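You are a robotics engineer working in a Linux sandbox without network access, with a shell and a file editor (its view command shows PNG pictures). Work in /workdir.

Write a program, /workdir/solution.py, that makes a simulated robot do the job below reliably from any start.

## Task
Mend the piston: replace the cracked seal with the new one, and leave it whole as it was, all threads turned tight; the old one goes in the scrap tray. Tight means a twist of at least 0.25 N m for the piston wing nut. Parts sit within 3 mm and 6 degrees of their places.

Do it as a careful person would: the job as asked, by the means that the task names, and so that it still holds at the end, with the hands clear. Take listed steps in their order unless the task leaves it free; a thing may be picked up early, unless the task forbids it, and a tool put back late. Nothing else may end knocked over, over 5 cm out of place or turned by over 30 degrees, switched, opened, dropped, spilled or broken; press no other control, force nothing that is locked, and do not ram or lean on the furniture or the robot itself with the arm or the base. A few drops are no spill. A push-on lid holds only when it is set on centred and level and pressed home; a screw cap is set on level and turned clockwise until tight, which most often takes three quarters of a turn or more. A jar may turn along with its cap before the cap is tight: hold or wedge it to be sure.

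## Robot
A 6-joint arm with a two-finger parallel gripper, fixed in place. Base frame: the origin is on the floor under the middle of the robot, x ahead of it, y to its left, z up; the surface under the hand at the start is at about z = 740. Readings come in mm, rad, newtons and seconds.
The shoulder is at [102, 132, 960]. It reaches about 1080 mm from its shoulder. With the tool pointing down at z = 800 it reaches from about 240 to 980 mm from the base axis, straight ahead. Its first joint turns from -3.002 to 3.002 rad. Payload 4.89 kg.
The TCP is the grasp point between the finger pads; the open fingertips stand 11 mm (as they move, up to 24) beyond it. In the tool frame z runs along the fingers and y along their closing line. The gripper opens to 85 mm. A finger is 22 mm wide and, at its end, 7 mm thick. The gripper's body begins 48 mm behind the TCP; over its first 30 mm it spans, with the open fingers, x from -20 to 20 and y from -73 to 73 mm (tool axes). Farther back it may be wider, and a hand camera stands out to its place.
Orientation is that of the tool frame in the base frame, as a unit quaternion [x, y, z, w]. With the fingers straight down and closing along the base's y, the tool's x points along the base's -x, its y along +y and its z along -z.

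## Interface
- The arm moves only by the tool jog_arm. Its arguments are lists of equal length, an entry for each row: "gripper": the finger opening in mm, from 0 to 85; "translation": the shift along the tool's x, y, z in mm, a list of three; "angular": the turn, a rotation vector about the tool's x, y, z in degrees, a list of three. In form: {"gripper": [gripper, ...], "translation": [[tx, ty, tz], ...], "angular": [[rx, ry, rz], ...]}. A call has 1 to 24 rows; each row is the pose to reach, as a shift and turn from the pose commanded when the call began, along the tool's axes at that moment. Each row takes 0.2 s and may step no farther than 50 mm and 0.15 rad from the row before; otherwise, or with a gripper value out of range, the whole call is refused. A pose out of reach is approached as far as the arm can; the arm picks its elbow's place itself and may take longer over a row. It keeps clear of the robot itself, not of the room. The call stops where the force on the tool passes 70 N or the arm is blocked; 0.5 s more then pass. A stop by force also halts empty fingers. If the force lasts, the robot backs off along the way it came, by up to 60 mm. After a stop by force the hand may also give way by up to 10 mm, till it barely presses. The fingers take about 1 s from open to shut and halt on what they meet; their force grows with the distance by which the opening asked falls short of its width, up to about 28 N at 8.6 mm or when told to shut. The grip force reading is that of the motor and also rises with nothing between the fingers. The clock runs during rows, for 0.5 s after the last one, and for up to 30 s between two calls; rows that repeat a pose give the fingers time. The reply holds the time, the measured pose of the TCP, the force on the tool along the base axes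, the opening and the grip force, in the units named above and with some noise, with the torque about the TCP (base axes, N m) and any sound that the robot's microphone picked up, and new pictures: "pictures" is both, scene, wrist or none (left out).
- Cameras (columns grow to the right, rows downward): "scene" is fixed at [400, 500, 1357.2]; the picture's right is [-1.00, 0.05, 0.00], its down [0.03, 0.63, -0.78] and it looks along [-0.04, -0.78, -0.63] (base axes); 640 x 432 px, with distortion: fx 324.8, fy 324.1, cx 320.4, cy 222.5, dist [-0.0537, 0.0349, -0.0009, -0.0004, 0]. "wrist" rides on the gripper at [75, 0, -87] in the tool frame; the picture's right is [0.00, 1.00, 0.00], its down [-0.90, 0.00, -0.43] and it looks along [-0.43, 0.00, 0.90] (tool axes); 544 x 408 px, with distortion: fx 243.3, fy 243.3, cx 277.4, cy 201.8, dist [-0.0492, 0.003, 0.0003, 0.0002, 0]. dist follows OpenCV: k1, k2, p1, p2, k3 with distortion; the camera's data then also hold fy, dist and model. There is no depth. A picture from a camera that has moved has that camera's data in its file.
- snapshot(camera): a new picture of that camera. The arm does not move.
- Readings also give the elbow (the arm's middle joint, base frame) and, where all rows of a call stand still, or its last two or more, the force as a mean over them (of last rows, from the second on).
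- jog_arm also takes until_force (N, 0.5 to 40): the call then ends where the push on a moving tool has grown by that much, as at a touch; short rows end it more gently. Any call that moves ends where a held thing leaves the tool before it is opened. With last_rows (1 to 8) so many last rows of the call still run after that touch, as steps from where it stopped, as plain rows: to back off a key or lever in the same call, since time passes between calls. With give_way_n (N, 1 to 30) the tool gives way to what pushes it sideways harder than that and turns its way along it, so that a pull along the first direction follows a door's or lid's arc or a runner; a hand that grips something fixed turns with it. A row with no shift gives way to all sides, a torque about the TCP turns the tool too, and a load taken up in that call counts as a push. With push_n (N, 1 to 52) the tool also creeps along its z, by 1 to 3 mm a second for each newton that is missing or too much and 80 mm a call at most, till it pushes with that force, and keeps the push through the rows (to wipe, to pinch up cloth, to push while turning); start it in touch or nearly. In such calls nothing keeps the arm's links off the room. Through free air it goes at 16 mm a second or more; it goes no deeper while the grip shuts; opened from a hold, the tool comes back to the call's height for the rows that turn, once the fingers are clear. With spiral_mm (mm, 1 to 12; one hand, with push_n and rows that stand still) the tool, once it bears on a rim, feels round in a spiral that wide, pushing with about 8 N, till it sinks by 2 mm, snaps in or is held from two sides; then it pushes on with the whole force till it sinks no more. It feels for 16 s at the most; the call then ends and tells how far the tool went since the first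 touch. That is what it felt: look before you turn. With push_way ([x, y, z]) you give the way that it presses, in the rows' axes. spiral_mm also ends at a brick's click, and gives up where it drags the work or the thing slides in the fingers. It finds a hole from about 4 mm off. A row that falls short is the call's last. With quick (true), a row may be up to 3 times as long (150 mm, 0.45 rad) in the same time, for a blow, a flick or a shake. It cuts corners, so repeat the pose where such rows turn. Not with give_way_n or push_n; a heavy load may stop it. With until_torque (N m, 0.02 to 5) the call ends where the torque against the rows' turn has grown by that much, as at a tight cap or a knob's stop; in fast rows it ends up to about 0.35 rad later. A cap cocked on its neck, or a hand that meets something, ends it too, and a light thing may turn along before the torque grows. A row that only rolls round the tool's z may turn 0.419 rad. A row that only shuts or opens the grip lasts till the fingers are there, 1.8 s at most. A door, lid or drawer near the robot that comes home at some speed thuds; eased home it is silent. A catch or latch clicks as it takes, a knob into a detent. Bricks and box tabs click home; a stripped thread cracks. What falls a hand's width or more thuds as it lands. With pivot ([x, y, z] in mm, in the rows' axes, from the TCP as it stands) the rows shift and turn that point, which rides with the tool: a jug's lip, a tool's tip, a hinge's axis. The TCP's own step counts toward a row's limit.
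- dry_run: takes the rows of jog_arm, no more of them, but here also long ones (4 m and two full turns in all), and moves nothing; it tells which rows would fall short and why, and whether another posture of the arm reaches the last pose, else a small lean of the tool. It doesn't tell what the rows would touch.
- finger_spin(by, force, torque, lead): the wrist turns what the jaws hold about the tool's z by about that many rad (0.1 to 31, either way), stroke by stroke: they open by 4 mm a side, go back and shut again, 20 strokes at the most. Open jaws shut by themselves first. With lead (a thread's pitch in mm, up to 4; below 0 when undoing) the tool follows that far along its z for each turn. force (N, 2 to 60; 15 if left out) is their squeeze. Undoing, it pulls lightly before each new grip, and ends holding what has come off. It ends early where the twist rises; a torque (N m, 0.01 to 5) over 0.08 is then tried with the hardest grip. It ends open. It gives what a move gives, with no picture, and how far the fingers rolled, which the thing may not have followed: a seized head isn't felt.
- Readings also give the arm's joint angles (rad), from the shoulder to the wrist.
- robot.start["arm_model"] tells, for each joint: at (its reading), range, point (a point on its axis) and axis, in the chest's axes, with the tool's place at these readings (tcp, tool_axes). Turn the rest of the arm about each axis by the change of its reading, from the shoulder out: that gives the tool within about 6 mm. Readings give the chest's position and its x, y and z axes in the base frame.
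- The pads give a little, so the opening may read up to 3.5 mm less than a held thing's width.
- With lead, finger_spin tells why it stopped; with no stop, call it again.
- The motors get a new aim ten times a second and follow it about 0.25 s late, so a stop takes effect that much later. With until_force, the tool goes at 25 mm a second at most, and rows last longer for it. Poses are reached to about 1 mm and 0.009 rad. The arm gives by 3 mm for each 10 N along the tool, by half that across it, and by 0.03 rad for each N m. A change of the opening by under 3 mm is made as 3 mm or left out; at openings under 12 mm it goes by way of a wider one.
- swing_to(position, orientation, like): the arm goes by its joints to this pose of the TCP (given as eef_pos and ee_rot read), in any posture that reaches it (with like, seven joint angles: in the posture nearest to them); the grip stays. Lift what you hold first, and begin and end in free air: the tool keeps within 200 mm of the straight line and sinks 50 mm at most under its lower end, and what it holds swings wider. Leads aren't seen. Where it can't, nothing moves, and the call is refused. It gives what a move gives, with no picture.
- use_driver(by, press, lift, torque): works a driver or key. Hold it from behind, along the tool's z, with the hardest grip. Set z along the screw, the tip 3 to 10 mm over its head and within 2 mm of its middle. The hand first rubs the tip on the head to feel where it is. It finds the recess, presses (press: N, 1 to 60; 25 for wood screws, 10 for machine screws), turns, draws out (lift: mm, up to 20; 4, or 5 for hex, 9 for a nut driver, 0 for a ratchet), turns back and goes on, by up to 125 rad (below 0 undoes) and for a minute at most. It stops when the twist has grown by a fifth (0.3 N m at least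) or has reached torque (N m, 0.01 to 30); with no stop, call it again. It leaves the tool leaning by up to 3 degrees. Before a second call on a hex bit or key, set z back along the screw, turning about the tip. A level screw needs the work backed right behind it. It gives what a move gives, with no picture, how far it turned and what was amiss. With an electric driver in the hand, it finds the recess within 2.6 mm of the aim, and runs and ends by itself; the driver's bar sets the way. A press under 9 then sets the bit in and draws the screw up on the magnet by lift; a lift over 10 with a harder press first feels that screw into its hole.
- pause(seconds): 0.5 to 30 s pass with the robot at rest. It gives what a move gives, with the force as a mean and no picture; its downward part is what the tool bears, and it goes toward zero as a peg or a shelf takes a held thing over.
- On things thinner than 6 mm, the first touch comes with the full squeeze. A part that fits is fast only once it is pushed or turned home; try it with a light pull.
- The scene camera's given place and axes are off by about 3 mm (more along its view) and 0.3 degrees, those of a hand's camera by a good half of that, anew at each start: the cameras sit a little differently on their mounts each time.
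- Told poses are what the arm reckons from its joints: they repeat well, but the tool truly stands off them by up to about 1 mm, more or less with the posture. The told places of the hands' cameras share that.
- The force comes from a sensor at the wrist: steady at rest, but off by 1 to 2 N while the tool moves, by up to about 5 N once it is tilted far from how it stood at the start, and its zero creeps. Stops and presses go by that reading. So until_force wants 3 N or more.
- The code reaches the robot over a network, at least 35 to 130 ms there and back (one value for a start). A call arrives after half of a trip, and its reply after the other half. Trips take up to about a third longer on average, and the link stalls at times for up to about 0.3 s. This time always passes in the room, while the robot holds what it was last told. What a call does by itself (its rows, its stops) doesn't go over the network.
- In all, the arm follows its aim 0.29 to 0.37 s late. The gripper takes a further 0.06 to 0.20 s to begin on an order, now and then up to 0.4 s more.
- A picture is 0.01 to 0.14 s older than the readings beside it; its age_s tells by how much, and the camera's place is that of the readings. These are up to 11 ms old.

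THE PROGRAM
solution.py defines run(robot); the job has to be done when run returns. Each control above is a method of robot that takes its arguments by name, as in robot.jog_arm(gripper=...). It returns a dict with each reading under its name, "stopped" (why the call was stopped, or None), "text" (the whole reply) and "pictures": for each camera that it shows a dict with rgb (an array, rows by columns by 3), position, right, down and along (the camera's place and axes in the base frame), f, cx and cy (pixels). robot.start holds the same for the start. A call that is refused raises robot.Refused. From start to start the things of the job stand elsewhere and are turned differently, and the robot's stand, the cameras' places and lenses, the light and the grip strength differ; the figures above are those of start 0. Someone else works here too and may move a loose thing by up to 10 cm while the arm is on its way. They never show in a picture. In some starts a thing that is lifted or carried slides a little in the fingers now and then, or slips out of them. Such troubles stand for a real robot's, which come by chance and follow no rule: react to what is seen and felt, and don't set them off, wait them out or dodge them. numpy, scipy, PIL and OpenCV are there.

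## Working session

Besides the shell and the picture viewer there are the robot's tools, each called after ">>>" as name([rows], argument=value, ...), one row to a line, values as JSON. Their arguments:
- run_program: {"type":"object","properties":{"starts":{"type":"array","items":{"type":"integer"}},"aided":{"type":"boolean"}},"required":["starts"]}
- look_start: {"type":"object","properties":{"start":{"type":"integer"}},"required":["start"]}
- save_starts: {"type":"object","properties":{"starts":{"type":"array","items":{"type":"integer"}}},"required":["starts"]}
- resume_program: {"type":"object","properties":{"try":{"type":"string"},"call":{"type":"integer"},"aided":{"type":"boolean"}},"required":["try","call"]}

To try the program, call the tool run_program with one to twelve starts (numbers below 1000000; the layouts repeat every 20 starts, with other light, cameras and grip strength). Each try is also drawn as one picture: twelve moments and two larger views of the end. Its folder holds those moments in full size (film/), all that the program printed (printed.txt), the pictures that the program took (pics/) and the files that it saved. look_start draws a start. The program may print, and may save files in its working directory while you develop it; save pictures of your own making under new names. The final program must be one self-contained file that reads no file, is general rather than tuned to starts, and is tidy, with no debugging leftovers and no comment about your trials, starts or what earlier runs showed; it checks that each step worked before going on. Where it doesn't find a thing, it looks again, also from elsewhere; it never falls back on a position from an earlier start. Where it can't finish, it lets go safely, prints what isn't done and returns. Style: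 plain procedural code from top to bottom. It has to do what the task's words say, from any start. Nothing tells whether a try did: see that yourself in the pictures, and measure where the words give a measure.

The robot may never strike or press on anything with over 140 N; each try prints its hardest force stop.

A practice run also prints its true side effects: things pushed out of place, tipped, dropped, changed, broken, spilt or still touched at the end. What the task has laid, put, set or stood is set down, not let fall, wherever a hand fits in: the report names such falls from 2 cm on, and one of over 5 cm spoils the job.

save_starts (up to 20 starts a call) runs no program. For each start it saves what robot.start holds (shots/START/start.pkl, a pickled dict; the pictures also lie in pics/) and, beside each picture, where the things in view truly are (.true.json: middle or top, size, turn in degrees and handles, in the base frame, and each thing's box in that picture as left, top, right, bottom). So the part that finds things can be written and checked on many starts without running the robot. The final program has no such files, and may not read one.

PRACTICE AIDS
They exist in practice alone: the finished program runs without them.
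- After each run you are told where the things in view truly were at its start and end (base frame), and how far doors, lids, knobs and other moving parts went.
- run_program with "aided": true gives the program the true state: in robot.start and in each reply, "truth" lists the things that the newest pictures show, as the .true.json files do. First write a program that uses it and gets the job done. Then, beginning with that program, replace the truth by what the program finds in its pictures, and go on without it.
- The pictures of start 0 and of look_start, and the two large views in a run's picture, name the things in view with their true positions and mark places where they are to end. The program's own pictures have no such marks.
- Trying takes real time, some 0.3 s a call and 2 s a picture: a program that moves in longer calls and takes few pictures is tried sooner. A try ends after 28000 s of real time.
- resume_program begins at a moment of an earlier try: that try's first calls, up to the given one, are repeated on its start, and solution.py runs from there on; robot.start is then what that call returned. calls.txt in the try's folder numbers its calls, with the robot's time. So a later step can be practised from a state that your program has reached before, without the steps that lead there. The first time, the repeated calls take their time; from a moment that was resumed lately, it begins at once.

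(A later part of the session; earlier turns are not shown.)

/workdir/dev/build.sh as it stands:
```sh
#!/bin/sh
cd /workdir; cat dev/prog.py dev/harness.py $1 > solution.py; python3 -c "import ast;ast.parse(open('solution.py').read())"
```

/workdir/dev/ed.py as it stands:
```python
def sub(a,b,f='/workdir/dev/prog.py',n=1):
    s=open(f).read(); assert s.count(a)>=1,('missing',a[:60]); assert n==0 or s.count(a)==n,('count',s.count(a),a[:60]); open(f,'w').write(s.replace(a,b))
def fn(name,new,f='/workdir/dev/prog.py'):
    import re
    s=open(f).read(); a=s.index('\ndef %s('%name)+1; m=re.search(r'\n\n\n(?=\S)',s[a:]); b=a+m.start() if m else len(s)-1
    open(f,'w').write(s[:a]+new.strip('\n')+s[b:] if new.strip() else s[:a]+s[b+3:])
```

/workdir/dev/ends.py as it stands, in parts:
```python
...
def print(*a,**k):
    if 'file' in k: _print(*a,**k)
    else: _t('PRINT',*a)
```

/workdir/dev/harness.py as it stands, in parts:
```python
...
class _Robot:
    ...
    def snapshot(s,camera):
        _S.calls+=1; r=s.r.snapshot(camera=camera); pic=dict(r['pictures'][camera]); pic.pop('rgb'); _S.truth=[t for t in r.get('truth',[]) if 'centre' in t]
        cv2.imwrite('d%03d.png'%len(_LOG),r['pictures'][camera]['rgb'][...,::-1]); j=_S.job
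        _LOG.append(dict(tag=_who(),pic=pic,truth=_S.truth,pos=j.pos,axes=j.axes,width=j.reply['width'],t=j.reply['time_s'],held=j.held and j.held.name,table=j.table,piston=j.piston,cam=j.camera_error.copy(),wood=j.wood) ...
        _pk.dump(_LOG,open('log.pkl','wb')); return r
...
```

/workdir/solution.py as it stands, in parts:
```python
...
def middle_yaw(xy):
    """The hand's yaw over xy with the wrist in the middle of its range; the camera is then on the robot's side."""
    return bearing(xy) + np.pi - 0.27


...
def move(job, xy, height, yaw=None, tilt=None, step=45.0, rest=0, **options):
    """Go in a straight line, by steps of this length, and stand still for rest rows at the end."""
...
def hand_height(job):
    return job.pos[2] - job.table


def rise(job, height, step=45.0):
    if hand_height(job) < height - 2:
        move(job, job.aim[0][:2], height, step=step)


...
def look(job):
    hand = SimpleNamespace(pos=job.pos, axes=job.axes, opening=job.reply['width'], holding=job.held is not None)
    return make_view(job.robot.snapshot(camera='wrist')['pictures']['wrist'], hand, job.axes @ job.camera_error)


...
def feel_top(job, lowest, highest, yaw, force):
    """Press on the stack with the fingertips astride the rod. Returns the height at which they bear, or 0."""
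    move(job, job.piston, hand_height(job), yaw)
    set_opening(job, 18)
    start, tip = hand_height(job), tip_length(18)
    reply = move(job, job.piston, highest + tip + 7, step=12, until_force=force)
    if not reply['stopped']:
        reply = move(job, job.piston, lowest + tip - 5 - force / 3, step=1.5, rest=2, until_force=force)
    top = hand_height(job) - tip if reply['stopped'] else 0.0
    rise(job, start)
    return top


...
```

```bash
cd /workdir; python3 - <<'E'
s=open('runs/041_start116/solution.py').read()
s=s.replace("    globals()['feel_top']=spy\n","""    globals()['feel_top']=spy
    g=send
    def spy2(job,rows,**o):
        r=g(job,rows,**o); print(len(rows),o,'goal',rows[-1][0].round(1),r['eef_pos'],r['contact_force'],r['width'],(r['stopped'] or '')[:30],job.arrived); return r
    globals()['send']=spy2
""").replace("    tail(job,part,middle_yaw(job.piston)); rise","    try: tail(job,part,middle_yaw(job.piston))\n    except Mishap as e: print(e)\n    rise").replace("look(job); print(part.where)","robot.snapshot(camera='wrist'); print(part.where)")
open('solution.py','w').write(s)
E
```

```text
(no output)
```

>>> resume_program(try="030_start116", call=181, aided=true)

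```text
start 116: the program ran to its end; ended at 381 s after 16 calls; force stops 0; side effects: none; picture: runs/042_start116/film.png
truly, at the start (base frame, mm): seal middle [735.0, -87.0, 747.0], turned 72.0 degrees; piston spacer middle [750.0, -200.0, 841.0], turned -90.0 degrees; seal middle [750.0, -200.0, 850.0], turned -90.0 degrees; brass follower middle [750.0, -200.0, 862.0], turned -90.0 degrees; piston wing nut middle [750.0, -200.0, 878.0], turned -90.0 degrees; cracked seal middle [750.0, -200.0, 822.0], turned -90.0 degrees; scrap top [772.0, -376.0, 744.0], turned -114.0 degrees
truly, at the end (base frame, mm): seal middle [751.0, -200.0, 822.0], turned 73.0 degrees; piston spacer middle [819.0, -113.0, 752.0], turned -60.0 degrees; seal middle [687.0, -293.0, 747.0], turned -98.0 degrees; brass follower middle [658.0, -140.0, 745.0], turned -99.0 degrees; piston wing nut middle [643.0, -222.0, 751.0], turned -33.0 degrees; cracked seal middle [774.0, -375.0, 751.0], turned -124.0 degrees; scrap top [772.0, -376.0, 744.0], turned -114.0 degrees; scrap tray middle [772.0, -376.0, 753.0], turned -114.0 degrees; pump piston leaflet middle [1052.0, -271.0, 873.0], turned -94.0 degrees
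3 {} goal [ 750.3 -201.3  866.4] [750.3, -201.3, 866.7] [-0.7, 0.7, -0.2] 70.9  True
1 {} goal [ 750.  -200.5  904.6] [749.6, -200.0, 907.5] [-0.3, 0.3, 0.1] 70.9  True
1 {} goal [ 750.  -200.5  907.5] [749.6, -200.1, 909.5] [-0.5, 0.1, -0.1] 70.9  True
3 {} goal [ 749.9 -200.4  908. ] [749.6, -200.1, 909.4] [-0.4, 0.0, -0.1] 18.1  True
2 {'until_force': 20} goal [ 750.  -200.5  890.3] [749.7, -200.1, 891.6] [-0.3, 0.6, 0.7] 18.1  True
20 {'until_force': 20} goal [ 750.  -200.5  861.2] [750.0, -200.8, 864.0] [-0.5, 0.4, 4.7] 18.1  True
15 {'until_force': 20} goal [ 750.  -200.5  842. ] [750.1, -200.9, 852.6] [-3.5, 3.1, 19.7] 18.1  True
2 {} goal [ 750.  -200.5  909.4] [750.1, -200.7, 910.5] [0.0, 0.7, 0.3] 18.1  True
feel 118.59999999999998 20 0.0
1 {} goal [ 750.  -200.5  910.5] [750.3, -200.8, 911.3] [0.1, 0.6, 0.4] 18.1  True
3 {} goal [ 750.1 -200.6  910.7] [750.3, -200.8, 911.3] [-0.1, 0.7, 0.6] 18.1  True
2 {'until_force': 40} goal [ 750.  -200.5  890.3] [749.9, -200.5, 890.8] [-0.6, 0.3, 1.2] 18.1  True
20 {'until_force': 40} goal [ 750.  -200.5  860.7] [750.0, -200.4, 861.1] [0.1, 0.8, 0.8] 18.1  True
19 {'until_force': 40} goal [ 750.  -200.5  835.4] [750.4, -200.4, 852.5] [-7.9, 4.4, 35.2] 18.4  False
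2 {} goal [ 750.4 -200.4  911.3] [750.0, -200.5, 893.8] [-0.2, 0.3, 1.0] 18.1  False
feel 118.59999999999998 40 0.0
the seal does not sit on its seat
1 {} goal [ 750.  -200.5  926. ] [749.8, -200.2, 926.3] [-0.6, 0.6, 0.3] 18.1  True
lost
```

```bash
cd /workdir; cp dev/prog.py solution.py
```

```text
(no output)
```

```bash
cd /workdir; python3 - <<'E'
import sys; sys.path.insert(0,'dev')
from ed import *
old="""        reply = move(job, job.piston, lowest + tip - 5 - force / 3, step=1.5, rest=2, until_force=force)
"""
new="""        deepest = lowest + tip - 5 - 0.7 * force  # the arm gives way under the push
        step = max(1.5, (hand_height(job) - deepest) / 19)  # all in one call, as each call counts the push anew
        reply = move(job, job.piston, deepest, step=step, rest=2, until_force=force)
"""
sub(old,new)
s=open('runs/042_start116/solution.py').read(); assert old in s
s=s.replace(old,new).replace("    rise(job,185); robot","    print('40 N press',feel_top(job,89,89,middle_yaw(job.piston),40)); print('from 30 higher',feel_top(job,89,119,middle_yaw(job.piston),40))\n    rise(job,185); robot")
open('solution.py','w').write(s)
E
```

```text
(no output)
```

>>> resume_program(try="030_start116", call=181, aided=true)

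```text
start 116: the program ran to its end; ended at 381 s after 19 calls; force stops 0; side effects: none; picture: runs/043_start116/film.png
truly, at the start (base frame, mm): seal middle [735.0, -87.0, 747.0], turned 72.0 degrees; piston spacer middle [750.0, -200.0, 841.0], turned -90.0 degrees; seal middle [750.0, -200.0, 850.0], turned -90.0 degrees; brass follower middle [750.0, -200.0, 862.0], turned -90.0 degrees; piston wing nut middle [750.0, -200.0, 878.0], turned -90.0 degrees; cracked seal middle [750.0, -200.0, 822.0], turned -90.0 degrees; scrap top [772.0, -376.0, 744.0], turned -114.0 degrees
truly, at the end (base frame, mm): seal middle [750.0, -200.0, 822.0], turned 73.0 degrees; piston spacer middle [819.0, -113.0, 752.0], turned -60.0 degrees; seal middle [687.0, -293.0, 747.0], turned -98.0 degrees; brass follower middle [658.0, -140.0, 745.0], turned -99.0 degrees; piston wing nut middle [643.0, -222.0, 751.0], turned -33.0 degrees; cracked seal middle [774.0, -375.0, 751.0], turned -124.0 degrees; scrap top [772.0, -376.0, 744.0], turned -114.0 degrees; scrap tray middle [772.0, -376.0, 753.0], turned -114.0 degrees; pump piston leaflet middle [1052.0, -271.0, 873.0], turned -94.0 degrees
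3 {} goal [ 750.3 -201.3  866.4] [750.3, -201.3, 866.7] [-0.7, 0.7, -0.2] 70.9  True
1 {} goal [ 750.  -200.5  904.6] [749.6, -199.9, 907.6] [-0.5, 0.3, -0.1] 70.9  False
1 {} goal [ 750.  -200.5  907.6] [750.2, -201.1, 907.5] [-0.2, 0.2, 0.7] 70.9  True
3 {} goal [ 750.  -200.6  907.6] [750.1, -200.8, 907.5] [-0.4, 0.5, 0.6] 18.1  True
2 {'until_force': 20} goal [ 750.  -200.5  890.3] [750.0, -200.7, 890.0] [-0.2, 0.3, 0.7] 18.1  True
22 {'until_force': 20} goal [ 750.  -200.5  834.7] [750.2, -200.8, 852.6] [-1.6, 1.5, 3.3] 18.1 stopped in row 19: the force o False
2 {} goal [ 750.2 -200.8  907.5] [750.2, -200.2, 907.5] [0.4, 0.9, 0.8] 18.1  True
feel 118.59999999999998 20 87.90000000000002
1 {} goal [ 750.  -200.5  907.5] [750.2, -200.3, 907.2] [0.2, 0.8, 0.5] 18.1  True
3 {} goal [ 750.  -200.4  907.4] [750.2, -200.3, 907.3] [0.4, 0.5, 0.3] 18.1  True
4 {'until_force': 40} goal [ 750.  -200.5  860.7] [749.8, -200.2, 860.1] [0.0, 0.2, 1.1] 18.1  True
22 {'until_force': 40} goal [ 750.  -200.5  820.7] [750.3, -200.4, 852.5] [-1.5, 1.0, 3.3] 18.1 stopped in row 15: the force o False
2 {} goal [ 750.3 -200.4  907.3] [749.3, -200.9, 906.5] [-0.3, 1.3, 0.7] 18.1  True
feel 89 40 87.8
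40 N press 87.8
1 {} goal [ 750.  -200.5  906.5] [749.4, -200.7, 905.4] [-0.6, 0.8, 0.5] 18.1  True
3 {} goal [ 749.8 -200.6  906.2] [749.4, -200.7, 905.5] [-0.8, 0.7, 0.5] 18.1  True
2 {'until_force': 40} goal [ 750.  -200.5  890.7] [750.4, -200.3, 890.7] [0.1, 0.8, 0.5] 18.1  True
22 {'until_force': 40} goal [ 750.  -200.5  820.7] [750.4, -200.4, 852.4] [-0.6, 1.6, 3.4] 18.1 stopped in row 18: the force o False
2 {} goal [ 750.4 -200.4  905.5] [750.1, -200.5, 904.7] [0.1, 1.1, 0.4] 18.1  True
feel 119 40 87.69999999999997
from 30 higher 87.69999999999997
1 {} goal [ 750.3 -200.4  926. ] [749.9, -200.4, 925.1] [-0.4, 0.6, 0.2] 18.1  True
rod
```

```bash
cd /workdir; cp dev/prog.py solution.py; cp dev/prog.py dev/prog_v5.py; awk 'length>120' solution.py; python3 -c "import ast;ast.parse(open('solution.py').read())"
```

```text
(no output)
```

```bash
cd /workdir && cmp solution.py dev/prog.py && echo same && wc solution.py && cat solution.py | head -700
```

```text
same
 1175  7337 56816 solution.py
"""Mend the piston: strip it down to the cracked seal, scrap that, and build it up again with the new one.

Lengths are in mm and angles in rad. Heights count from the table. The hand's yaw is the direction
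in which its camera stands out; its tilt leans it over to that side.
"""
import itertools
from types import SimpleNamespace

import cv2
import numpy as np
from scipy.optimize import least_squares, minimize
from scipy.spatial.transform import Rotation

ROUGH_TABLE = 740.0
ROD_TOP = 138.0
PITCH = 1.75
TIGHT = 0.55  # N m, well over the 0.25 asked for
TRAY_HALF, TRAY_WALL, TRAY_FLOOR, TRAY_RIM = (55.0, 50.0), 3.5, 4.0, 26.0
OVER_ROD, OVERVIEW = 185.0, 335.0  # heights of the hand
CELL = 3.0  # of the table's map
SQUEEZE = 14.0  # how far under a part's width the fingers are sent
TRIES = 14  # for each step
REACH = 805.0  # from the shoulder to the wrist's first joint
LEAST_TILT, MOST_TILT = -1.05, 0.7  # with which the hand stays clear of the table
TILTS = (0.0, 0.2, 0.35, 0.5, MOST_TILT)

# rings: the round edges (radius, height), the top face's first. body: hollow cylinders (inner, outer, bottom, top).
# bore: the height at which the bore begins. face: the height at which fingertips bear beside the rod.
SHAPES = {
    'wing nut': dict(width=24, height=23, bore=0, face=11, colour='brass', body=[(6, 12, 0, 12)],
                     rings=[(12, 12), (11.8, 0), (6.1, 11.5), (6.1, 1)]),
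    'follower': dict(width=42, height=10, bore=0, face=10, colour='brass', body=[(6, 21, 0, 10)],
                     rings=[(21, 10), (20.8, 0), (6.2, 9.5), (6.2, 1)]),
    'spacer': dict(width=46, height=24, bore=0, face=24, colour='steel', body=[(6, 23, 0, 23)],
                   rings=[(21.3, 24), (23, 22), (23, 0), (6.2, 24), (6.2, 0)]),
    'seal': dict(width=56, height=14, bore=10, face=14, colour='tan', body=[(6, 27, 10, 14), (24, 27.5, 0, 11)],
                 rings=[(26.7, 14), (28, 0), (24.8, 0), (23.5, 10), (6.2, 14), (6.5, 10)])}
STACK = [('wing nut', 127), ('follower', 117), ('seal', 103), ('spacer', 89), ('seal', 75)]  # and the foot's height
HEAD_RINGS = [(21, 127), (21, 117), (5.4, 138.5), (12.1, 139), (26.8, 116.6), (28, 103)]
HEAD_BODY = [(6, 12, 127, 139), (0, 21, 116, 127), (0, 27, 103, 117)]
WING_PROFILE = [(10, 12), (16, 23), (22, 23), (24, 16), (19, 7), (12, 4)]

# A tone is log(R/G), log(G/B) and log(G). A colour is one or more boxes of tones, counted from the table's own.
USUAL_WOOD = np.array([0.22, 0.31, 4.55])
COLOURS = {
    'wood': [[(-0.08, 0.08), (-0.08, 0.16), (-1.6, 0.45)]],
    'any wood': [[(-0.16, 0.15), (-0.16, 0.2), (-1.6, 0.6)]],
    'tan': [[(0.08, 0.28), (0.14, 0.42), (-0.8, 1.0)], [(-0.15, 0.28), (0.09, 0.36), (0.36, 1.1)]],
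    'brass': [[(-0.3, 0.36), (0.38, 3.0), (-2.0, 2.0)]],
    'steel': [[(-0.4, -0.12), (-0.5, -0.16), (-0.5, 2.0)]],
    'black': [[(-0.3, -0.04), (-0.4, -0.1), (-2.2, -0.1)]],
    'orange': [[(0.3, 2.0), (-0.2, 1.2), (-2.0, 1.0)], [(0.1, 2.0), (-0.3, 0.08), (-0.5, 1.0)]],
    'green': [[(-2.0, -0.32), (-0.3, 0.6), (-2.0, 0.5)]],
    'white': [[(-0.4, -0.08), (-0.5, -0.05), (0.35, 2.0)]]}


class Mishap(Exception):
    """A step went wrong, and may be tried again."""


class GiveUp(Exception):
    """The job can't be finished."""


# ---------------------------------------------------------------- geometry

def wrap(angle, period=2 * np.pi):
    return (angle + period / 2) % period - period / 2


def heading(angle):
    return np.array([np.cos(angle), np.sin(angle)])


def bearing(vector):
    return np.arctan2(vector[1], vector[0])


def level_axes(yaw):
    return Rotation.from_rotvec([0, 0, yaw]).as_matrix()


def hand_axes(yaw, tilt=0.0):
    return level_axes(yaw) * [1, -1, -1] @ Rotation.from_rotvec([0, -tilt, 0]).as_matrix()


def middle_yaw(xy):
    """The hand's yaw over xy with the wrist in the middle of its range; the camera is then on the robot's side."""
    return bearing(xy) + np.pi - 0.27


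def tip_length(opening):
    """How far the fingertips stand beyond the TCP."""
    return float(np.interp(opening, [0, 24, 42, 56, 70, 85], [24, 23.6, 21.9, 19.4, 15.8, 10.7]))


def make_grid(centre, half, cell):
    steps = np.arange(-half, half + cell / 2, cell)
    return np.stack(np.meshgrid(centre[0] + steps, centre[1] + steps, indexing='ij'), -1)


def at_height(xy, z):
    return np.concatenate([xy, np.full(np.shape(xy)[:-1] + (1,), float(z))], -1)


def distance(points, point):
    return np.linalg.norm(points - point, axis=-1)


# ---------------------------------------------------------------- moving the arm

def read_pose(reply):
    return np.array(reply['eef_pos'], float), Rotation.from_quat(reply['ee_rot']).as_matrix()


def send(job, rows, **options):
    """Run rows of (position, axes, opening), given in the base frame, and notice if a held part is lost."""
    origin, axes = job.aim
    reply = job.reply = job.robot.jog_arm(
        gripper=[float(row[2]) for row in rows],
        translation=[((row[0] - origin) @ axes).tolist() for row in rows],
        angular=[Rotation.from_matrix(axes.T @ row[1]).as_rotvec(degrees=True).tolist() for row in rows],
        pictures='none', **options)
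    goal, goal_axes, job.opening = rows[-1]
    job.pos, job.axes = read_pose(reply)

    # Rows count from the pose last commanded, which becomes the measured one when a call ends early.
    twist = Rotation.from_matrix(goal_axes.T @ job.axes).as_rotvec()
    unloaded = np.linalg.norm(reply['contact_force']) < 2.5
    fell_short = np.linalg.norm(twist) > 0.05 or distance(job.pos, goal) > (3 if unloaded else 12)
    job.arrived = not (reply['stopped'] or fell_short)
    if not job.arrived or 'push_n' in options:
        job.aim = job.pos, job.axes
    else:
        share = 0.25 if unloaded else 0
        job.aim = goal + share * (job.pos - goal), goal_axes @ Rotation.from_rotvec(share * twist).as_matrix()

    if job.held and (reply['width'] < job.opening + 2 or 'left the tool' in (reply['stopped'] or '')):
        part, job.held = job.held, None
        part.where, part.xy = 'lost', job.pos[:2]
        raise Mishap(f'the {part.name} slipped out of the fingers')
    return reply


def hand_angles(job):
    axes = job.aim[1]
    rough = middle_yaw(job.pos) - job.reply['joint angles'][-1]
    return rough + wrap(np.arctan2(axes[0, 1], -axes[1, 1]) - rough), np.arctan2(-axes[2, 0], -axes[2, 2])


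def move(job, xy, height, yaw=None, tilt=None, step=45.0, rest=0, **options):
    """Go in a straight line, by steps of this length, and stand still for rest rows at the end."""
    start = np.array([*job.aim[0], *hand_angles(job)])
    goal = np.array([*xy, job.table + height, start[3] if yaw is None else yaw, start[4] if tilt is None else tilt])
    askew = Rotation.from_matrix(hand_axes(*start[3:]).T @ job.aim[1]).as_rotvec()
    turn = distance(goal[3:], start[3:]) + distance(askew, 0)
    count, rows = int(max(distance(goal[:3], start[:3]) / step, turn / 0.14)) + 1, []
    for left in list(np.linspace(1, 0, count + 1)[1:]) + [0] * rest:
        pose = goal + left * (start - goal)
        rows.append((pose[:3], hand_axes(*pose[3:]) @ Rotation.from_rotvec(left * askew).as_matrix(), job.opening))
    while True:
        size = 24 if len(rows) <= 24 else 20
        reply, rows = send(job, rows[:size], **options), rows[size:]
        if not (rows and job.arrived):
            return reply


def hand_height(job):
    return job.pos[2] - job.table


def rise(job, height, step=45.0):
    if hand_height(job) < height - 2:
        move(job, job.aim[0][:2], height, step=step)


def travel(job, xy, height, yaw, tilt=0.0):
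    """Go up, across with the hand upright, and gently down, over whatever stands on the table."""
    leaning = abs(hand_angles(job)[1]) > 0.1
    by_piston = distance(np.linspace(job.pos[:2], xy, 20), job.piston).min() < 135
    cruise = max(height, OVER_ROD if by_piston or leaning or tilt else 90)
    rise(job, cruise)
    if leaning:
        move(job, job.aim[0][:2], hand_height(job), tilt=0.0)
    reply = move(job, xy, cruise, yaw, 0.0)
    if not reply['stopped'] and distance(job.pos[:2], xy) < 30:
        if tilt:
            reply = move(job, xy, cruise, yaw, tilt)
        if height < cruise and not reply['stopped']:
            reply = move(job, xy, height, yaw, tilt, until_force=10)
    if reply['stopped'] or distance(job.pos, [*xy, job.table + height]) > 5:
        raise Mishap('the hand did not get where it should')


def drag(job, shift, force):
    """Move the hand along the table while it presses down."""
    move(job, job.pos[:2] + shift, hand_height(job), step=1.5, push_n=force, push_way=list(-job.aim[1][2]))


def within_reach(job, xy, height):
    """The place nearest to xy that the upright hand gets to at this height."""
    farthest = 100 + np.sqrt(REACH ** 2 - (job.table + height + 242 - job.shoulder[2]) ** 2)
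    away = xy - job.shoulder[:2]
    return job.shoulder[:2] + away * np.clip(distance(away, 0), 330, farthest) / distance(away, 0)


def set_opening(job, opening):
    return send(job, [(*job.aim, opening)] * 3)['width']


def roll_rows(job, angle, pos, opening, step=0.39):
    """Rows that go to pos and turn the hand about its own axis, clockwise from above for angles over 0."""
    return [(pos, job.aim[1] @ level_axes(turn), opening) for turn in np.linspace(0, angle, int(abs(angle) / step) + 2)]


# ---------------------------------------------------------------- pictures

def make_view(picture, hand=None, shift=(0, 0, 0)):
    rgb = cv2.GaussianBlur(np.asarray(picture['rgb'], np.float32), (0, 0), 0.7)
    logs = np.log(rgb + 4)
    return SimpleNamespace(
        rgb=rgb, light=cv2.GaussianBlur(rgb, (0, 0), 5) + 12, hand=hand,
        tones=np.dstack([logs[..., 0] - logs[..., 1], logs[..., 1] - logs[..., 2], logs[..., 1]]),
        position=np.array(picture['position'], float) + shift,
        axes=np.array([picture['right'], picture['down'], picture['along']], float).T,
        focal=np.array([picture['f'], picture.get('fy', picture['f'])]),
        centre=np.array([picture['cx'], picture['cy']]), dist=picture.get('dist', [0] * 5))


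def look(job):
    hand = SimpleNamespace(pos=job.pos, axes=job.axes, opening=job.reply['width'], holding=job.held is not None)
    return make_view(job.robot.snapshot(camera='wrist')['pictures']['wrist'], hand, job.axes @ job.camera_error)


def project(view, points):
    local = (points - view.position) @ view.axes
    x, y = np.moveaxis(np.clip(local[..., :2] / np.maximum(local[..., 2:], 1), -1.6, 1.6), -1, 0)
    k1, k2, p1, p2, k3 = view.dist
    r = x * x + y * y
    gain = 1 + r * (k1 + r * (k2 + r * k3))
    bent = [x * gain + 2 * p1 * x * y + p2 * (r + 2 * x * x), y * gain + p1 * (r + 2 * y * y) + 2 * p2 * x * y]
    return np.stack(bent, -1) * view.focal + view.centre


def sample(image, pixels):
    return cv2.remap(image, pixels.astype(np.float32), None, cv2.INTER_LINEAR, borderMode=cv2.BORDER_REPLICATE)


def in_sight(view, points):
    """Which points lie in the picture, and not behind the hand or what it holds."""
    pixels, hand = project(view, points), view.hand
    seen = ((pixels > 2) & (pixels < np.array(view.rgb.shape[1::-1]) - 3)).all(-1)
    if hand is None:
        return seen
    eye, rays = (view.position - hand.pos) @ hand.axes, (points - view.position) @ hand.axes
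    rays = rays / np.maximum(-rays[..., :1], 1e-3)
    front, back = eye + rays * (eye[0] - (32 if hand.holding else 12)), eye + rays * (eye[0] + 12)
    between = (abs(back[..., 1]) < hand.opening / 2 - 1) & (front[..., 2] > -35) & (not hand.holding)
    return seen & ((front[..., 2] > tip_length(hand.opening) + 4) | between)


def behind_piston(job, view, points):
    rays, hidden = view.position - points, False
    for height, radius in ((20, 25), (50, 14), (80, 30), (100, 31), (120, 29), (140, 14)):
        crossing = points + rays * (job.table + height - points[..., 2:]) / rays[..., 2:]
        hidden = hidden | (distance(crossing[..., :2], job.piston) < radius)
    return hidden


def colour_at(job, view, points, *colours):
    """How well a grid of points shows any of these colours, from 0 to 1."""
    tones = sample(view.tones, project(view, points)) - job.wood
    boxes = [np.array(box) for colour in colours for box in COLOURS[colour]]
    inside = [(np.minimum(tones - box[:, 0], box[:, 1] - tones) / [0.06, 0.08, 0.2]).min(-1) for box in boxes]
    return np.clip(np.max(inside, 0) + 0.5, 0, 1)


def colour_plan(job, views, grid, height, *colours):
    """The colours on a level plane, as a mean over the views, and where any view sees that plane."""
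    points = at_height(grid, job.table + height)
    seen = [in_sight(view, points) & ~behind_piston(job, view, points) for view in views]
    total = sum(mask * colour_at(job, view, points, *colours) for mask, view in zip(seen, views))
    return total / np.maximum(np.sum(seen, 0), 1), np.any(seen, 0)


def ring_mean(image, cell, inner, outer):
    radius = distance(make_grid((0, 0), cell * np.ceil(outer / cell), cell), 0)
    kernel = (radius >= inner) & (radius <= outer)
    return cv2.filter2D(image.astype(np.float32), -1, kernel / kernel.sum())


def ring_share(plan, cell, inner, outer):
    colour, seen = plan
    return ring_mean(colour, cell, inner, outer) / np.maximum(ring_mean(seen, cell, inner, outer), 0.6)


def depth_inside(area):
    """How far each cell of the table's map lies from the border of an area."""
    return CELL * cv2.distanceTransform(area.astype(np.uint8), cv2.DIST_L2, 5)


def peaks(score, grid, least, apart):
    """The best few places of a score map."""
    score, places = score.copy(), []
    while len(places) < 5 and score.max() > least:
        places.append(grid[np.unravel_index(score.argmax(), score.shape)])
        score[distance(grid, places[-1]) < apart] = least
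    return places


# An outline is an array of points along edges, and a second one with each point a small step further along.

def circle(radius, height):
    turns = np.linspace(0, 2 * np.pi, int(16 + radius), endpoint=False) + np.array([[0], [0.02]])
    return at_height(radius * np.moveaxis(heading(turns), 0, -1), height)


def line(start, end, count):
    return np.array(start) + np.subtract(end, start) * (np.arange(count)[:, None] + [[[0.5]], [[0.6]]]) / max(count, 1)


def unhidden(lines, body, eye):
    """Join lines to an outline, leaving out what the body hides from eye."""
    outline = np.concatenate(lines, 1)
    sight = outline[0] + (eye - outline[0]) / distance(outline[0], eye)[:, None] * np.arange(1, 60, 1.5)[:, None, None]
    radius, height = distance(sight[..., :2], 0), sight[..., 2]
    inside = [(inner + 0.5 < radius) & (radius < outer - 0.5) & (bottom + 0.5 < height) & (height < top - 0.5)
              for inner, outer, bottom, top in body]
    return outline[:, ~np.any(inside, (0, 1))]


def wing_edges(eye):
    edges = []
    for side, face in itertools.product((1, -1), (2, -2)):
< truncated lines 338-403 >
... first, method='Nelder-Mead',
                          bounds=list(zip(-spans - steps, spans + steps)),
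                          options=dict(initial_simplex=[first, *(first + np.diag(steps / 2))], xatol=0.02, fatol=0.001))
        if -result.fun > score:
            best, score = result.x, -result.fun
    places, turns = poses([best])
    return SimpleNamespace(place=places[0], turn=turns[0], quality=score, **dict(zip(freedom, best)))


def fit_part(job, views, part, origin, axes=np.eye(3), frame=np.eye(3), refine=3, **freedom):
    """Fit a part with its foot near origin and about these axes in the frame. Tells how well its colour shows, too."""
    own = frame @ axes
    sights = [(view, *[lines @ axes.T for lines in part_outlines(part, (view.position - origin) @ own, own[2])])
              for view in views]
    fit = fit_outline(sights, origin, frame, refine, freedom)
    fit.axes = fit.turn @ axes
    fit.colour = np.mean([colour_at(job, view, plain @ fit.turn.T + fit.place, part.colour).mean()
                          for view, _, plain in sights])
    fit.found = fit.quality > 0.15 and fit.colour > 0.35
    return fit


def any_spin(part):
    return dict(rz=(np.pi / 2, 0.1)) if part.name == 'wing nut' else {}


def note_pose(part, where, foot, axes=np.eye(3)):
    part.where, part.foot, part.axes = where, np.array(foot, float), axes
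    part.xy = part.foot[:2] + axes[:2, 2] * part.height / 2


# ---------------------------------------------------------------- finding the piston

def piston_places(job, views, centre, half):
    """Places with a brass and tan head above a green stand, amid bare wood."""
    cell = 4.0
    grid, score = make_grid(centre, half, cell), 0
    for view in views:
        def share(height, inner, outer, *colours):
            points = at_height(grid, job.table + height)
            return ring_mean(colour_at(job, view, points, *colours) * in_sight(view, points), cell, inner, outer)

        stand = np.minimum(share(20, 0, 30, 'green') / 0.4, 1) * np.maximum(1 - 5 * share(20, 60, 100, 'green'), 0)
        head = share(116, 0, 24, 'brass', 'tan') * np.minimum(share(126, 0, 18, 'brass') / 0.5, 1)
        score = score + stand * head * share(0, 50, 100, 'any wood') ** 2
    return peaks(score * (abs(distance(grid, 0) - 630) < 330), grid, 0.08, 60)


def fit_piston(job, view, span):
    origin = at_height(job.piston, job.table)
    outline = unhidden([circle(*ring) for ring in HEAD_RINGS], HEAD_BODY, view.position - origin)
    return fit_outline([(view, outline, circle(16.5, 127))], origin, np.eye(3), 3,
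                       dict(x=(span, span / 8), y=(span, span / 8), z=(span, span / 2)))


def find_piston(job):
    """Pick likely places out of both cameras' pictures, and look at each from above."""
    for turn in (None, 0.0, -0.7, 0.7, -1.4, 1.4):
        if turn is not None:
            travel(job, 600 * heading(turn), OVERVIEW, middle_yaw(heading(turn)))
        views = [make_view(job.robot.snapshot(camera='scene')['pictures']['scene']), look(job)]
        for place in piston_places(job, views, (0, 0), 1000):
            travel(job, within_reach(job, place, OVERVIEW), OVERVIEW, middle_yaw(place))
            view = look(job)
            for job.piston in piston_places(job, [view], place, 160)[:1]:
                fit = fit_piston(job, view, 16)
                if fit.quality > 0.1:
                    job.piston = fit.place[:2]
                    return
    raise GiveUp('the piston was not found')


def measure_piston(job):
    """See the piston closely from four sides. That tells its axis, and how far the camera is off its told place."""
    for attempt in range(3):
        views, middle = [], middle_yaw(job.piston) + 0.4 * attempt
        for turn, aside in ((1.6, 0), (0, 0), (0, 70), (-1.6, 0)):
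            travel(job, job.piston - aside * heading(middle + turn), OVER_ROD, middle + turn)
            views.append(look(job))
        places = [fit_piston(job, view, 8).place for view in views]

        def misses(guess):
            rows = []
            for view, place in zip(views, places):
                miss = place + view.hand.axes[:, :2] @ guess[3:] - guess[:3]
                ray = (place - view.position) / distance(place, view.position)
                rows.append(miss - 0.9 * (miss @ ray) * ray)  # a picture tells little along its line of sight
            return np.concatenate(rows)

        result = least_squares(misses, [*np.mean(places, 0), 0, 0], loss='soft_l1', f_scale=0.3)
        job.piston = result.x[:2]
        if abs(result.fun).max() < 0.7:
            job.table, job.camera_error = result.x[2], np.append(result.x[3:], 0)
            return
    raise GiveUp('the piston could not be measured')


def feel_top(job, lowest, highest, yaw, force):
    """Press on the stack with the fingertips astride the rod. Returns the height at which they bear, or 0."""
    move(job, job.piston, hand_height(job), yaw)
    set_opening(job, 18)
    start, tip = hand_height(job), tip_length(18)
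    reply = move(job, job.piston, highest + tip + 7, step=12, until_force=force)
    if not reply['stopped']:
        deepest = lowest + tip - 5 - 0.7 * force  # the arm gives way under the push
        step = max(1.5, (hand_height(job) - deepest) / 19)  # all in one call, as each call counts the push anew
        reply = move(job, job.piston, deepest, step=step, rest=2, until_force=force)
    top = hand_height(job) - tip if reply['stopped'] else 0.0
    rise(job, start)
    return top


def measure_height(job, nut):
    """The nut's top as felt settles the table's height and the camera's last error."""
    if not find_on_rod(job, nut, nut.seat + 2):
        raise GiveUp('the wing nut was not found')
    job.table += nut.foot[2] - nut.seat
    job.camera_error[2] -= nut.foot[2] - nut.seat
    nut.foot[2] = nut.seat


def find_on_rod(job, part, highest=ROD_TOP):
    """Look for a part on the rod, between its seat and highest, and feel how high it sits."""
    span = (highest - part.seat) / 2
    for turn in (0.0, 1.2, -1.2):
        yaw = middle_yaw(job.piston) + turn
        travel(job, job.piston - 35 * heading(yaw), OVER_ROD + 15, yaw)
        origin = at_height(job.piston, job.table + part.seat + span)
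        fit = fit_part(job, [look(job)], part, origin, x=(1, 1), y=(1, 1), z=(span + 1, 1.5), **any_spin(part))
        if fit.found:
            yaw = nut_yaw(job, bearing(fit.axes[:, 0]), 0)
            level = feel_top(job, part.seat + part.face - 2, highest + part.face, yaw, 5) - part.face
            if level > part.seat - 7:
                note_pose(part, 'rod', at_height(job.piston, level), fit.axes)
                return True
    return False


# ---------------------------------------------------------------- finding things on the table

def find_tray(job, views):
    grid = make_grid(job.piston, 360, 1.5)
    orange = (colour_plan(job, views, grid, TRAY_RIM - 2, 'orange')[0] > 0.5).astype(np.uint8)
    orange = cv2.morphologyEx(orange, cv2.MORPH_CLOSE, np.ones((5, 5), np.uint8))
    orange = cv2.morphologyEx(orange, cv2.MORPH_OPEN, np.ones((2, 2), np.uint8))
    for contour in cv2.findContours(orange, cv2.RETR_EXTERNAL, cv2.CHAIN_APPROX_SIMPLE)[0]:
        centre, size, angle = cv2.minAreaRect(grid[contour[:, 0, 1], contour[:, 0, 0]].astype(np.float32))
        if 90 < min(size) and max(size) < 128 and cv2.contourArea(contour) * 1.5 ** 2 > 0.6 * np.prod(size):
            yaw = np.radians(angle + 90 * (size[0] < size[1]))
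            job.tray = SimpleNamespace(xy=np.array(centre), axes=level_axes(yaw)[:2, :2])
            return True
    return False


def outside_tray(job, xy):
    """How far places lie outside the tray; under 0 within it."""
    return (abs((xy - job.tray.xy) @ job.tray.axes) - TRAY_HALF).max(-1)


def in_tray(job, xy):
    return outside_tray(job, xy) < -8


def floor_at(job, xy):
    return TRAY_FLOOR if in_tray(job, xy) else 0.0


def other_loose_parts(job, part):
    return [other for other in job.parts if other.where == 'table' and other is not part]


def likely_places(job, views, part):
    """Patches on the table of this part's colour and size: the nearest first, and those where grips failed last."""
    radius = max(part.width / 2, 20)
    own = colour_plan(job, views, job.grid, 15, part.colour)
    score = ring_share(own, CELL, 0, radius) - 2 * ring_share(own, CELL, radius + 8, radius + 17)
    score *= job.tabletop & (distance(job.grid, job.piston) > 28)
    for other in other_loose_parts(job, part):
        if other.colour == part.colour:
            score[distance(job.grid, other.xy) < other.width / 2 + 8] = 0
    return sorted(peaks(score, job.grid, 0.1, radius + 12), key=lambda place: (
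        distance(place, part.xy) + 100 * sum(distance(place, plan.xy) < 40 for plan in part.failed)))


def resting_axes(part, lean):
    """Ways in which a loose part may lie with its axis at this angle from upright."""
    if part.name == 'wing nut':  # its wings stay about level
        turns = itertools.product(np.arange(24) * np.pi / 12, [lean], np.pi / 2 + np.array([-0.35, 0, 0.35]))
    else:
        turns = [(way, lean, 0) for way in np.linspace(0, 2 * np.pi, int(20 * np.sin(lean)) + 1, endpoint=False)]
    return Rotation.from_euler('ZYZ', list(turns)).as_matrix()


def corners(part):
    """The outermost points of a part, in its own axes."""
    wings = [[(side * radius, 0, height) for radius, height in WING_PROFILE] for side in (1, -1)]
    return np.vstack([circle(*ring)[0] for ring in part.rings] + (wings if part.name == 'wing nut' else []))


def fit_any_pose(job, views, part, xy):
    """The pose of a loose part whose middle is near xy: flat either way up, on its side, or leaning on something."""
    points, floor = corners(part), job.table + floor_at(job, xy)

    def rated_fit(origin, axes, **search):
        fit = fit_part(job, views, part, origin, axes, **search)
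        fit.gap = fit.place[2] + (points @ fit.axes[2]).min() - floor
        as_left = fit.axes[:2, 2] @ part.axes[:2, 2]  # the two ends of a part on its side may look alike
        fit.merit = fit.quality + 0.3 * min(fit.colour, 0.6) + 0.02 * min(fit.gap + 2, 0) + 0.06 * as_left
        return fit

    def best(fits, count):
        return sorted(fits, key=lambda fit: -fit.merit)[:count]

    fits = []
    for lean in np.arange(5 if part.name == 'follower' else 9) * np.pi / 8:  # the follower is alike either way up
        fits += best([rated_fit(at_height(xy - axes[:2, 2] * part.height / 2, floor - (points @ axes[2]).min()), axes,
                                refine=0, x=(7.5, 2.5), y=(7.5, 2.5)) for axes in resting_axes(part, lean)], 2)
    freedom = dict(x=(0, 3), y=(0, 3), z=(0, 3), rx=(0, 0.25), ry=(0, 0.25), rz=(0, 0.25))
    for keep in (4, 2, 1):
        fits = best([rated_fit(fit.place, fit.axes, refine=1, **freedom) for fit in fits], keep)
    return fits[0]


def see_on_table(job, part, span):
    """Look whether a part lies as noted, and note its place more exactly."""
    spin = any_spin(part) if part.axes[2, 2] > 0.99 else {}
    origin = part.foot + [0, 0, job.table]
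    fit = fit_part(job, [look(job)], part, origin, part.axes, x=(span, 1.5), y=(span, 1.5), **spin)
    note_pose(part, 'table' if fit.found else 'lost', fit.place - [0, 0, job.table], fit.axes)
    return fit.found


def look_round(job, centre, height, turns):
    """Views of a place with the wrist at these turns from the middle of its range."""
    views, xy = [], within_reach(job, centre, height)
    for turn in turns:
        travel(job, xy, height, middle_yaw(xy) + np.clip(wrap(turn), -2.9, 2.9))
        views.append(look(job))
    return views


def survey(job):
    """Map the table round the piston: bare wood, the tray and the leaflet. Returns the views."""
    for shift in (0, -100, 100):
        centre = job.piston + shift * heading(middle_yaw(job.piston) + np.pi / 2)
        views = look_round(job, centre, OVERVIEW, (0, 1.9, -1.9))
        near = at_height(make_grid(job.piston, 150, 5), job.table)
        job.wood = np.median(np.vstack([sample(view.tones, project(view, near))[in_sight(view, near)]
                                        for view in views]), 0)
        if find_tray(job, views):
            break
    else:
        raise GiveUp('the scrap tray was not found')
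    job.grid = make_grid(job.piston, 360, CELL)
    wood = np.max([colour_plan(job, [view], job.grid, 0, 'wood')[0] for view in views], 0)
    job.bare = ring_mean(wood, CELL, 0, 7) > 0.6
    known = job.bare | (distance(job.grid, job.tray.xy) < 70) | (distance(job.grid, job.piston) < 70)
    job.tabletop = ring_mean(ring_mean(known, CELL, 0, 45) > 0.01, CELL, 0, 48) > 0.99
    white = ring_mean(colour_plan(job, views, job.grid, 0, 'white')[0], CELL, 0, 12)
    job.leaflet = job.grid[::5, ::5][((white > 0.5) & ~job.tabletop)[::5, ::5]]
    return views


def locate(job, part, xy, least=0.36):
    """Look at a place from three sides, and note the part's pose if it is this part that lies there."""
    away = bearing(xy - job.piston) - middle_yaw(xy) if distance(xy, job.piston) < 130 else 0.0
    views = look_round(job, xy, OVER_ROD, away + np.array([-1.4, 0, 1.4]))
    places = [place for place in likely_places(job, views, part) if distance(place, xy) < 60]
    fit = max([fit_any_pose(job, views, part, place) for place in places], key=lambda fit: fit.merit, default=None)
    if fit is None or fit.merit < least:
        return False
    middle, grounded = fit.place[:2] + fit.axes[:2, 2] * part.height / 2, fit.gap < 4
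    rivals = [other for other in other_loose_parts(job, part) if grounded and distance(other.xy, middle) < 15]
    if any(fit_any_pose(job, views, other, other.xy).merit > fit.merit for other in rivals):
        return False
    note_pose(part, 'table', fit.place - [0, 0, job.table + (fit.gap if grounded else 0)], fit.axes)
    if grounded and fit.axes[2, 2] > 0.98:
        note_pose(part, 'table', at_height(part.xy, floor_at(job, part.xy)), level_axes(bearing(fit.axes[:, 0])))
    return True


def find_on_table(job, part):
    """Look for a loose part round the piston and where it was, at first only for a clear match; then further off."""
    for least in (0.44, 0.36):
        if any(locate(job, part, place, least) for place in likely_places(job, survey(job), part) + [part.xy]):
            return True
    for way in np.arange(4) * np.pi / 2:
        views = look_round(job, job.piston + 170 * heading(way), OVERVIEW, [0])
        if any(locate(job, part, place) for place in likely_places(job, views, part)):
            return True
    return False


# ---------------------------------------------------------------- room for the hand

def box_points(low, high):
    return np.array(list(itertools.product(*[np.linspace(a, b, int((b - a) / 9) + 2) for a, b in zip(low, high)])))


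def hand_points(opening):
    """Points all over the fingers, their links, the body and the camera, in the tool's axes."""
```

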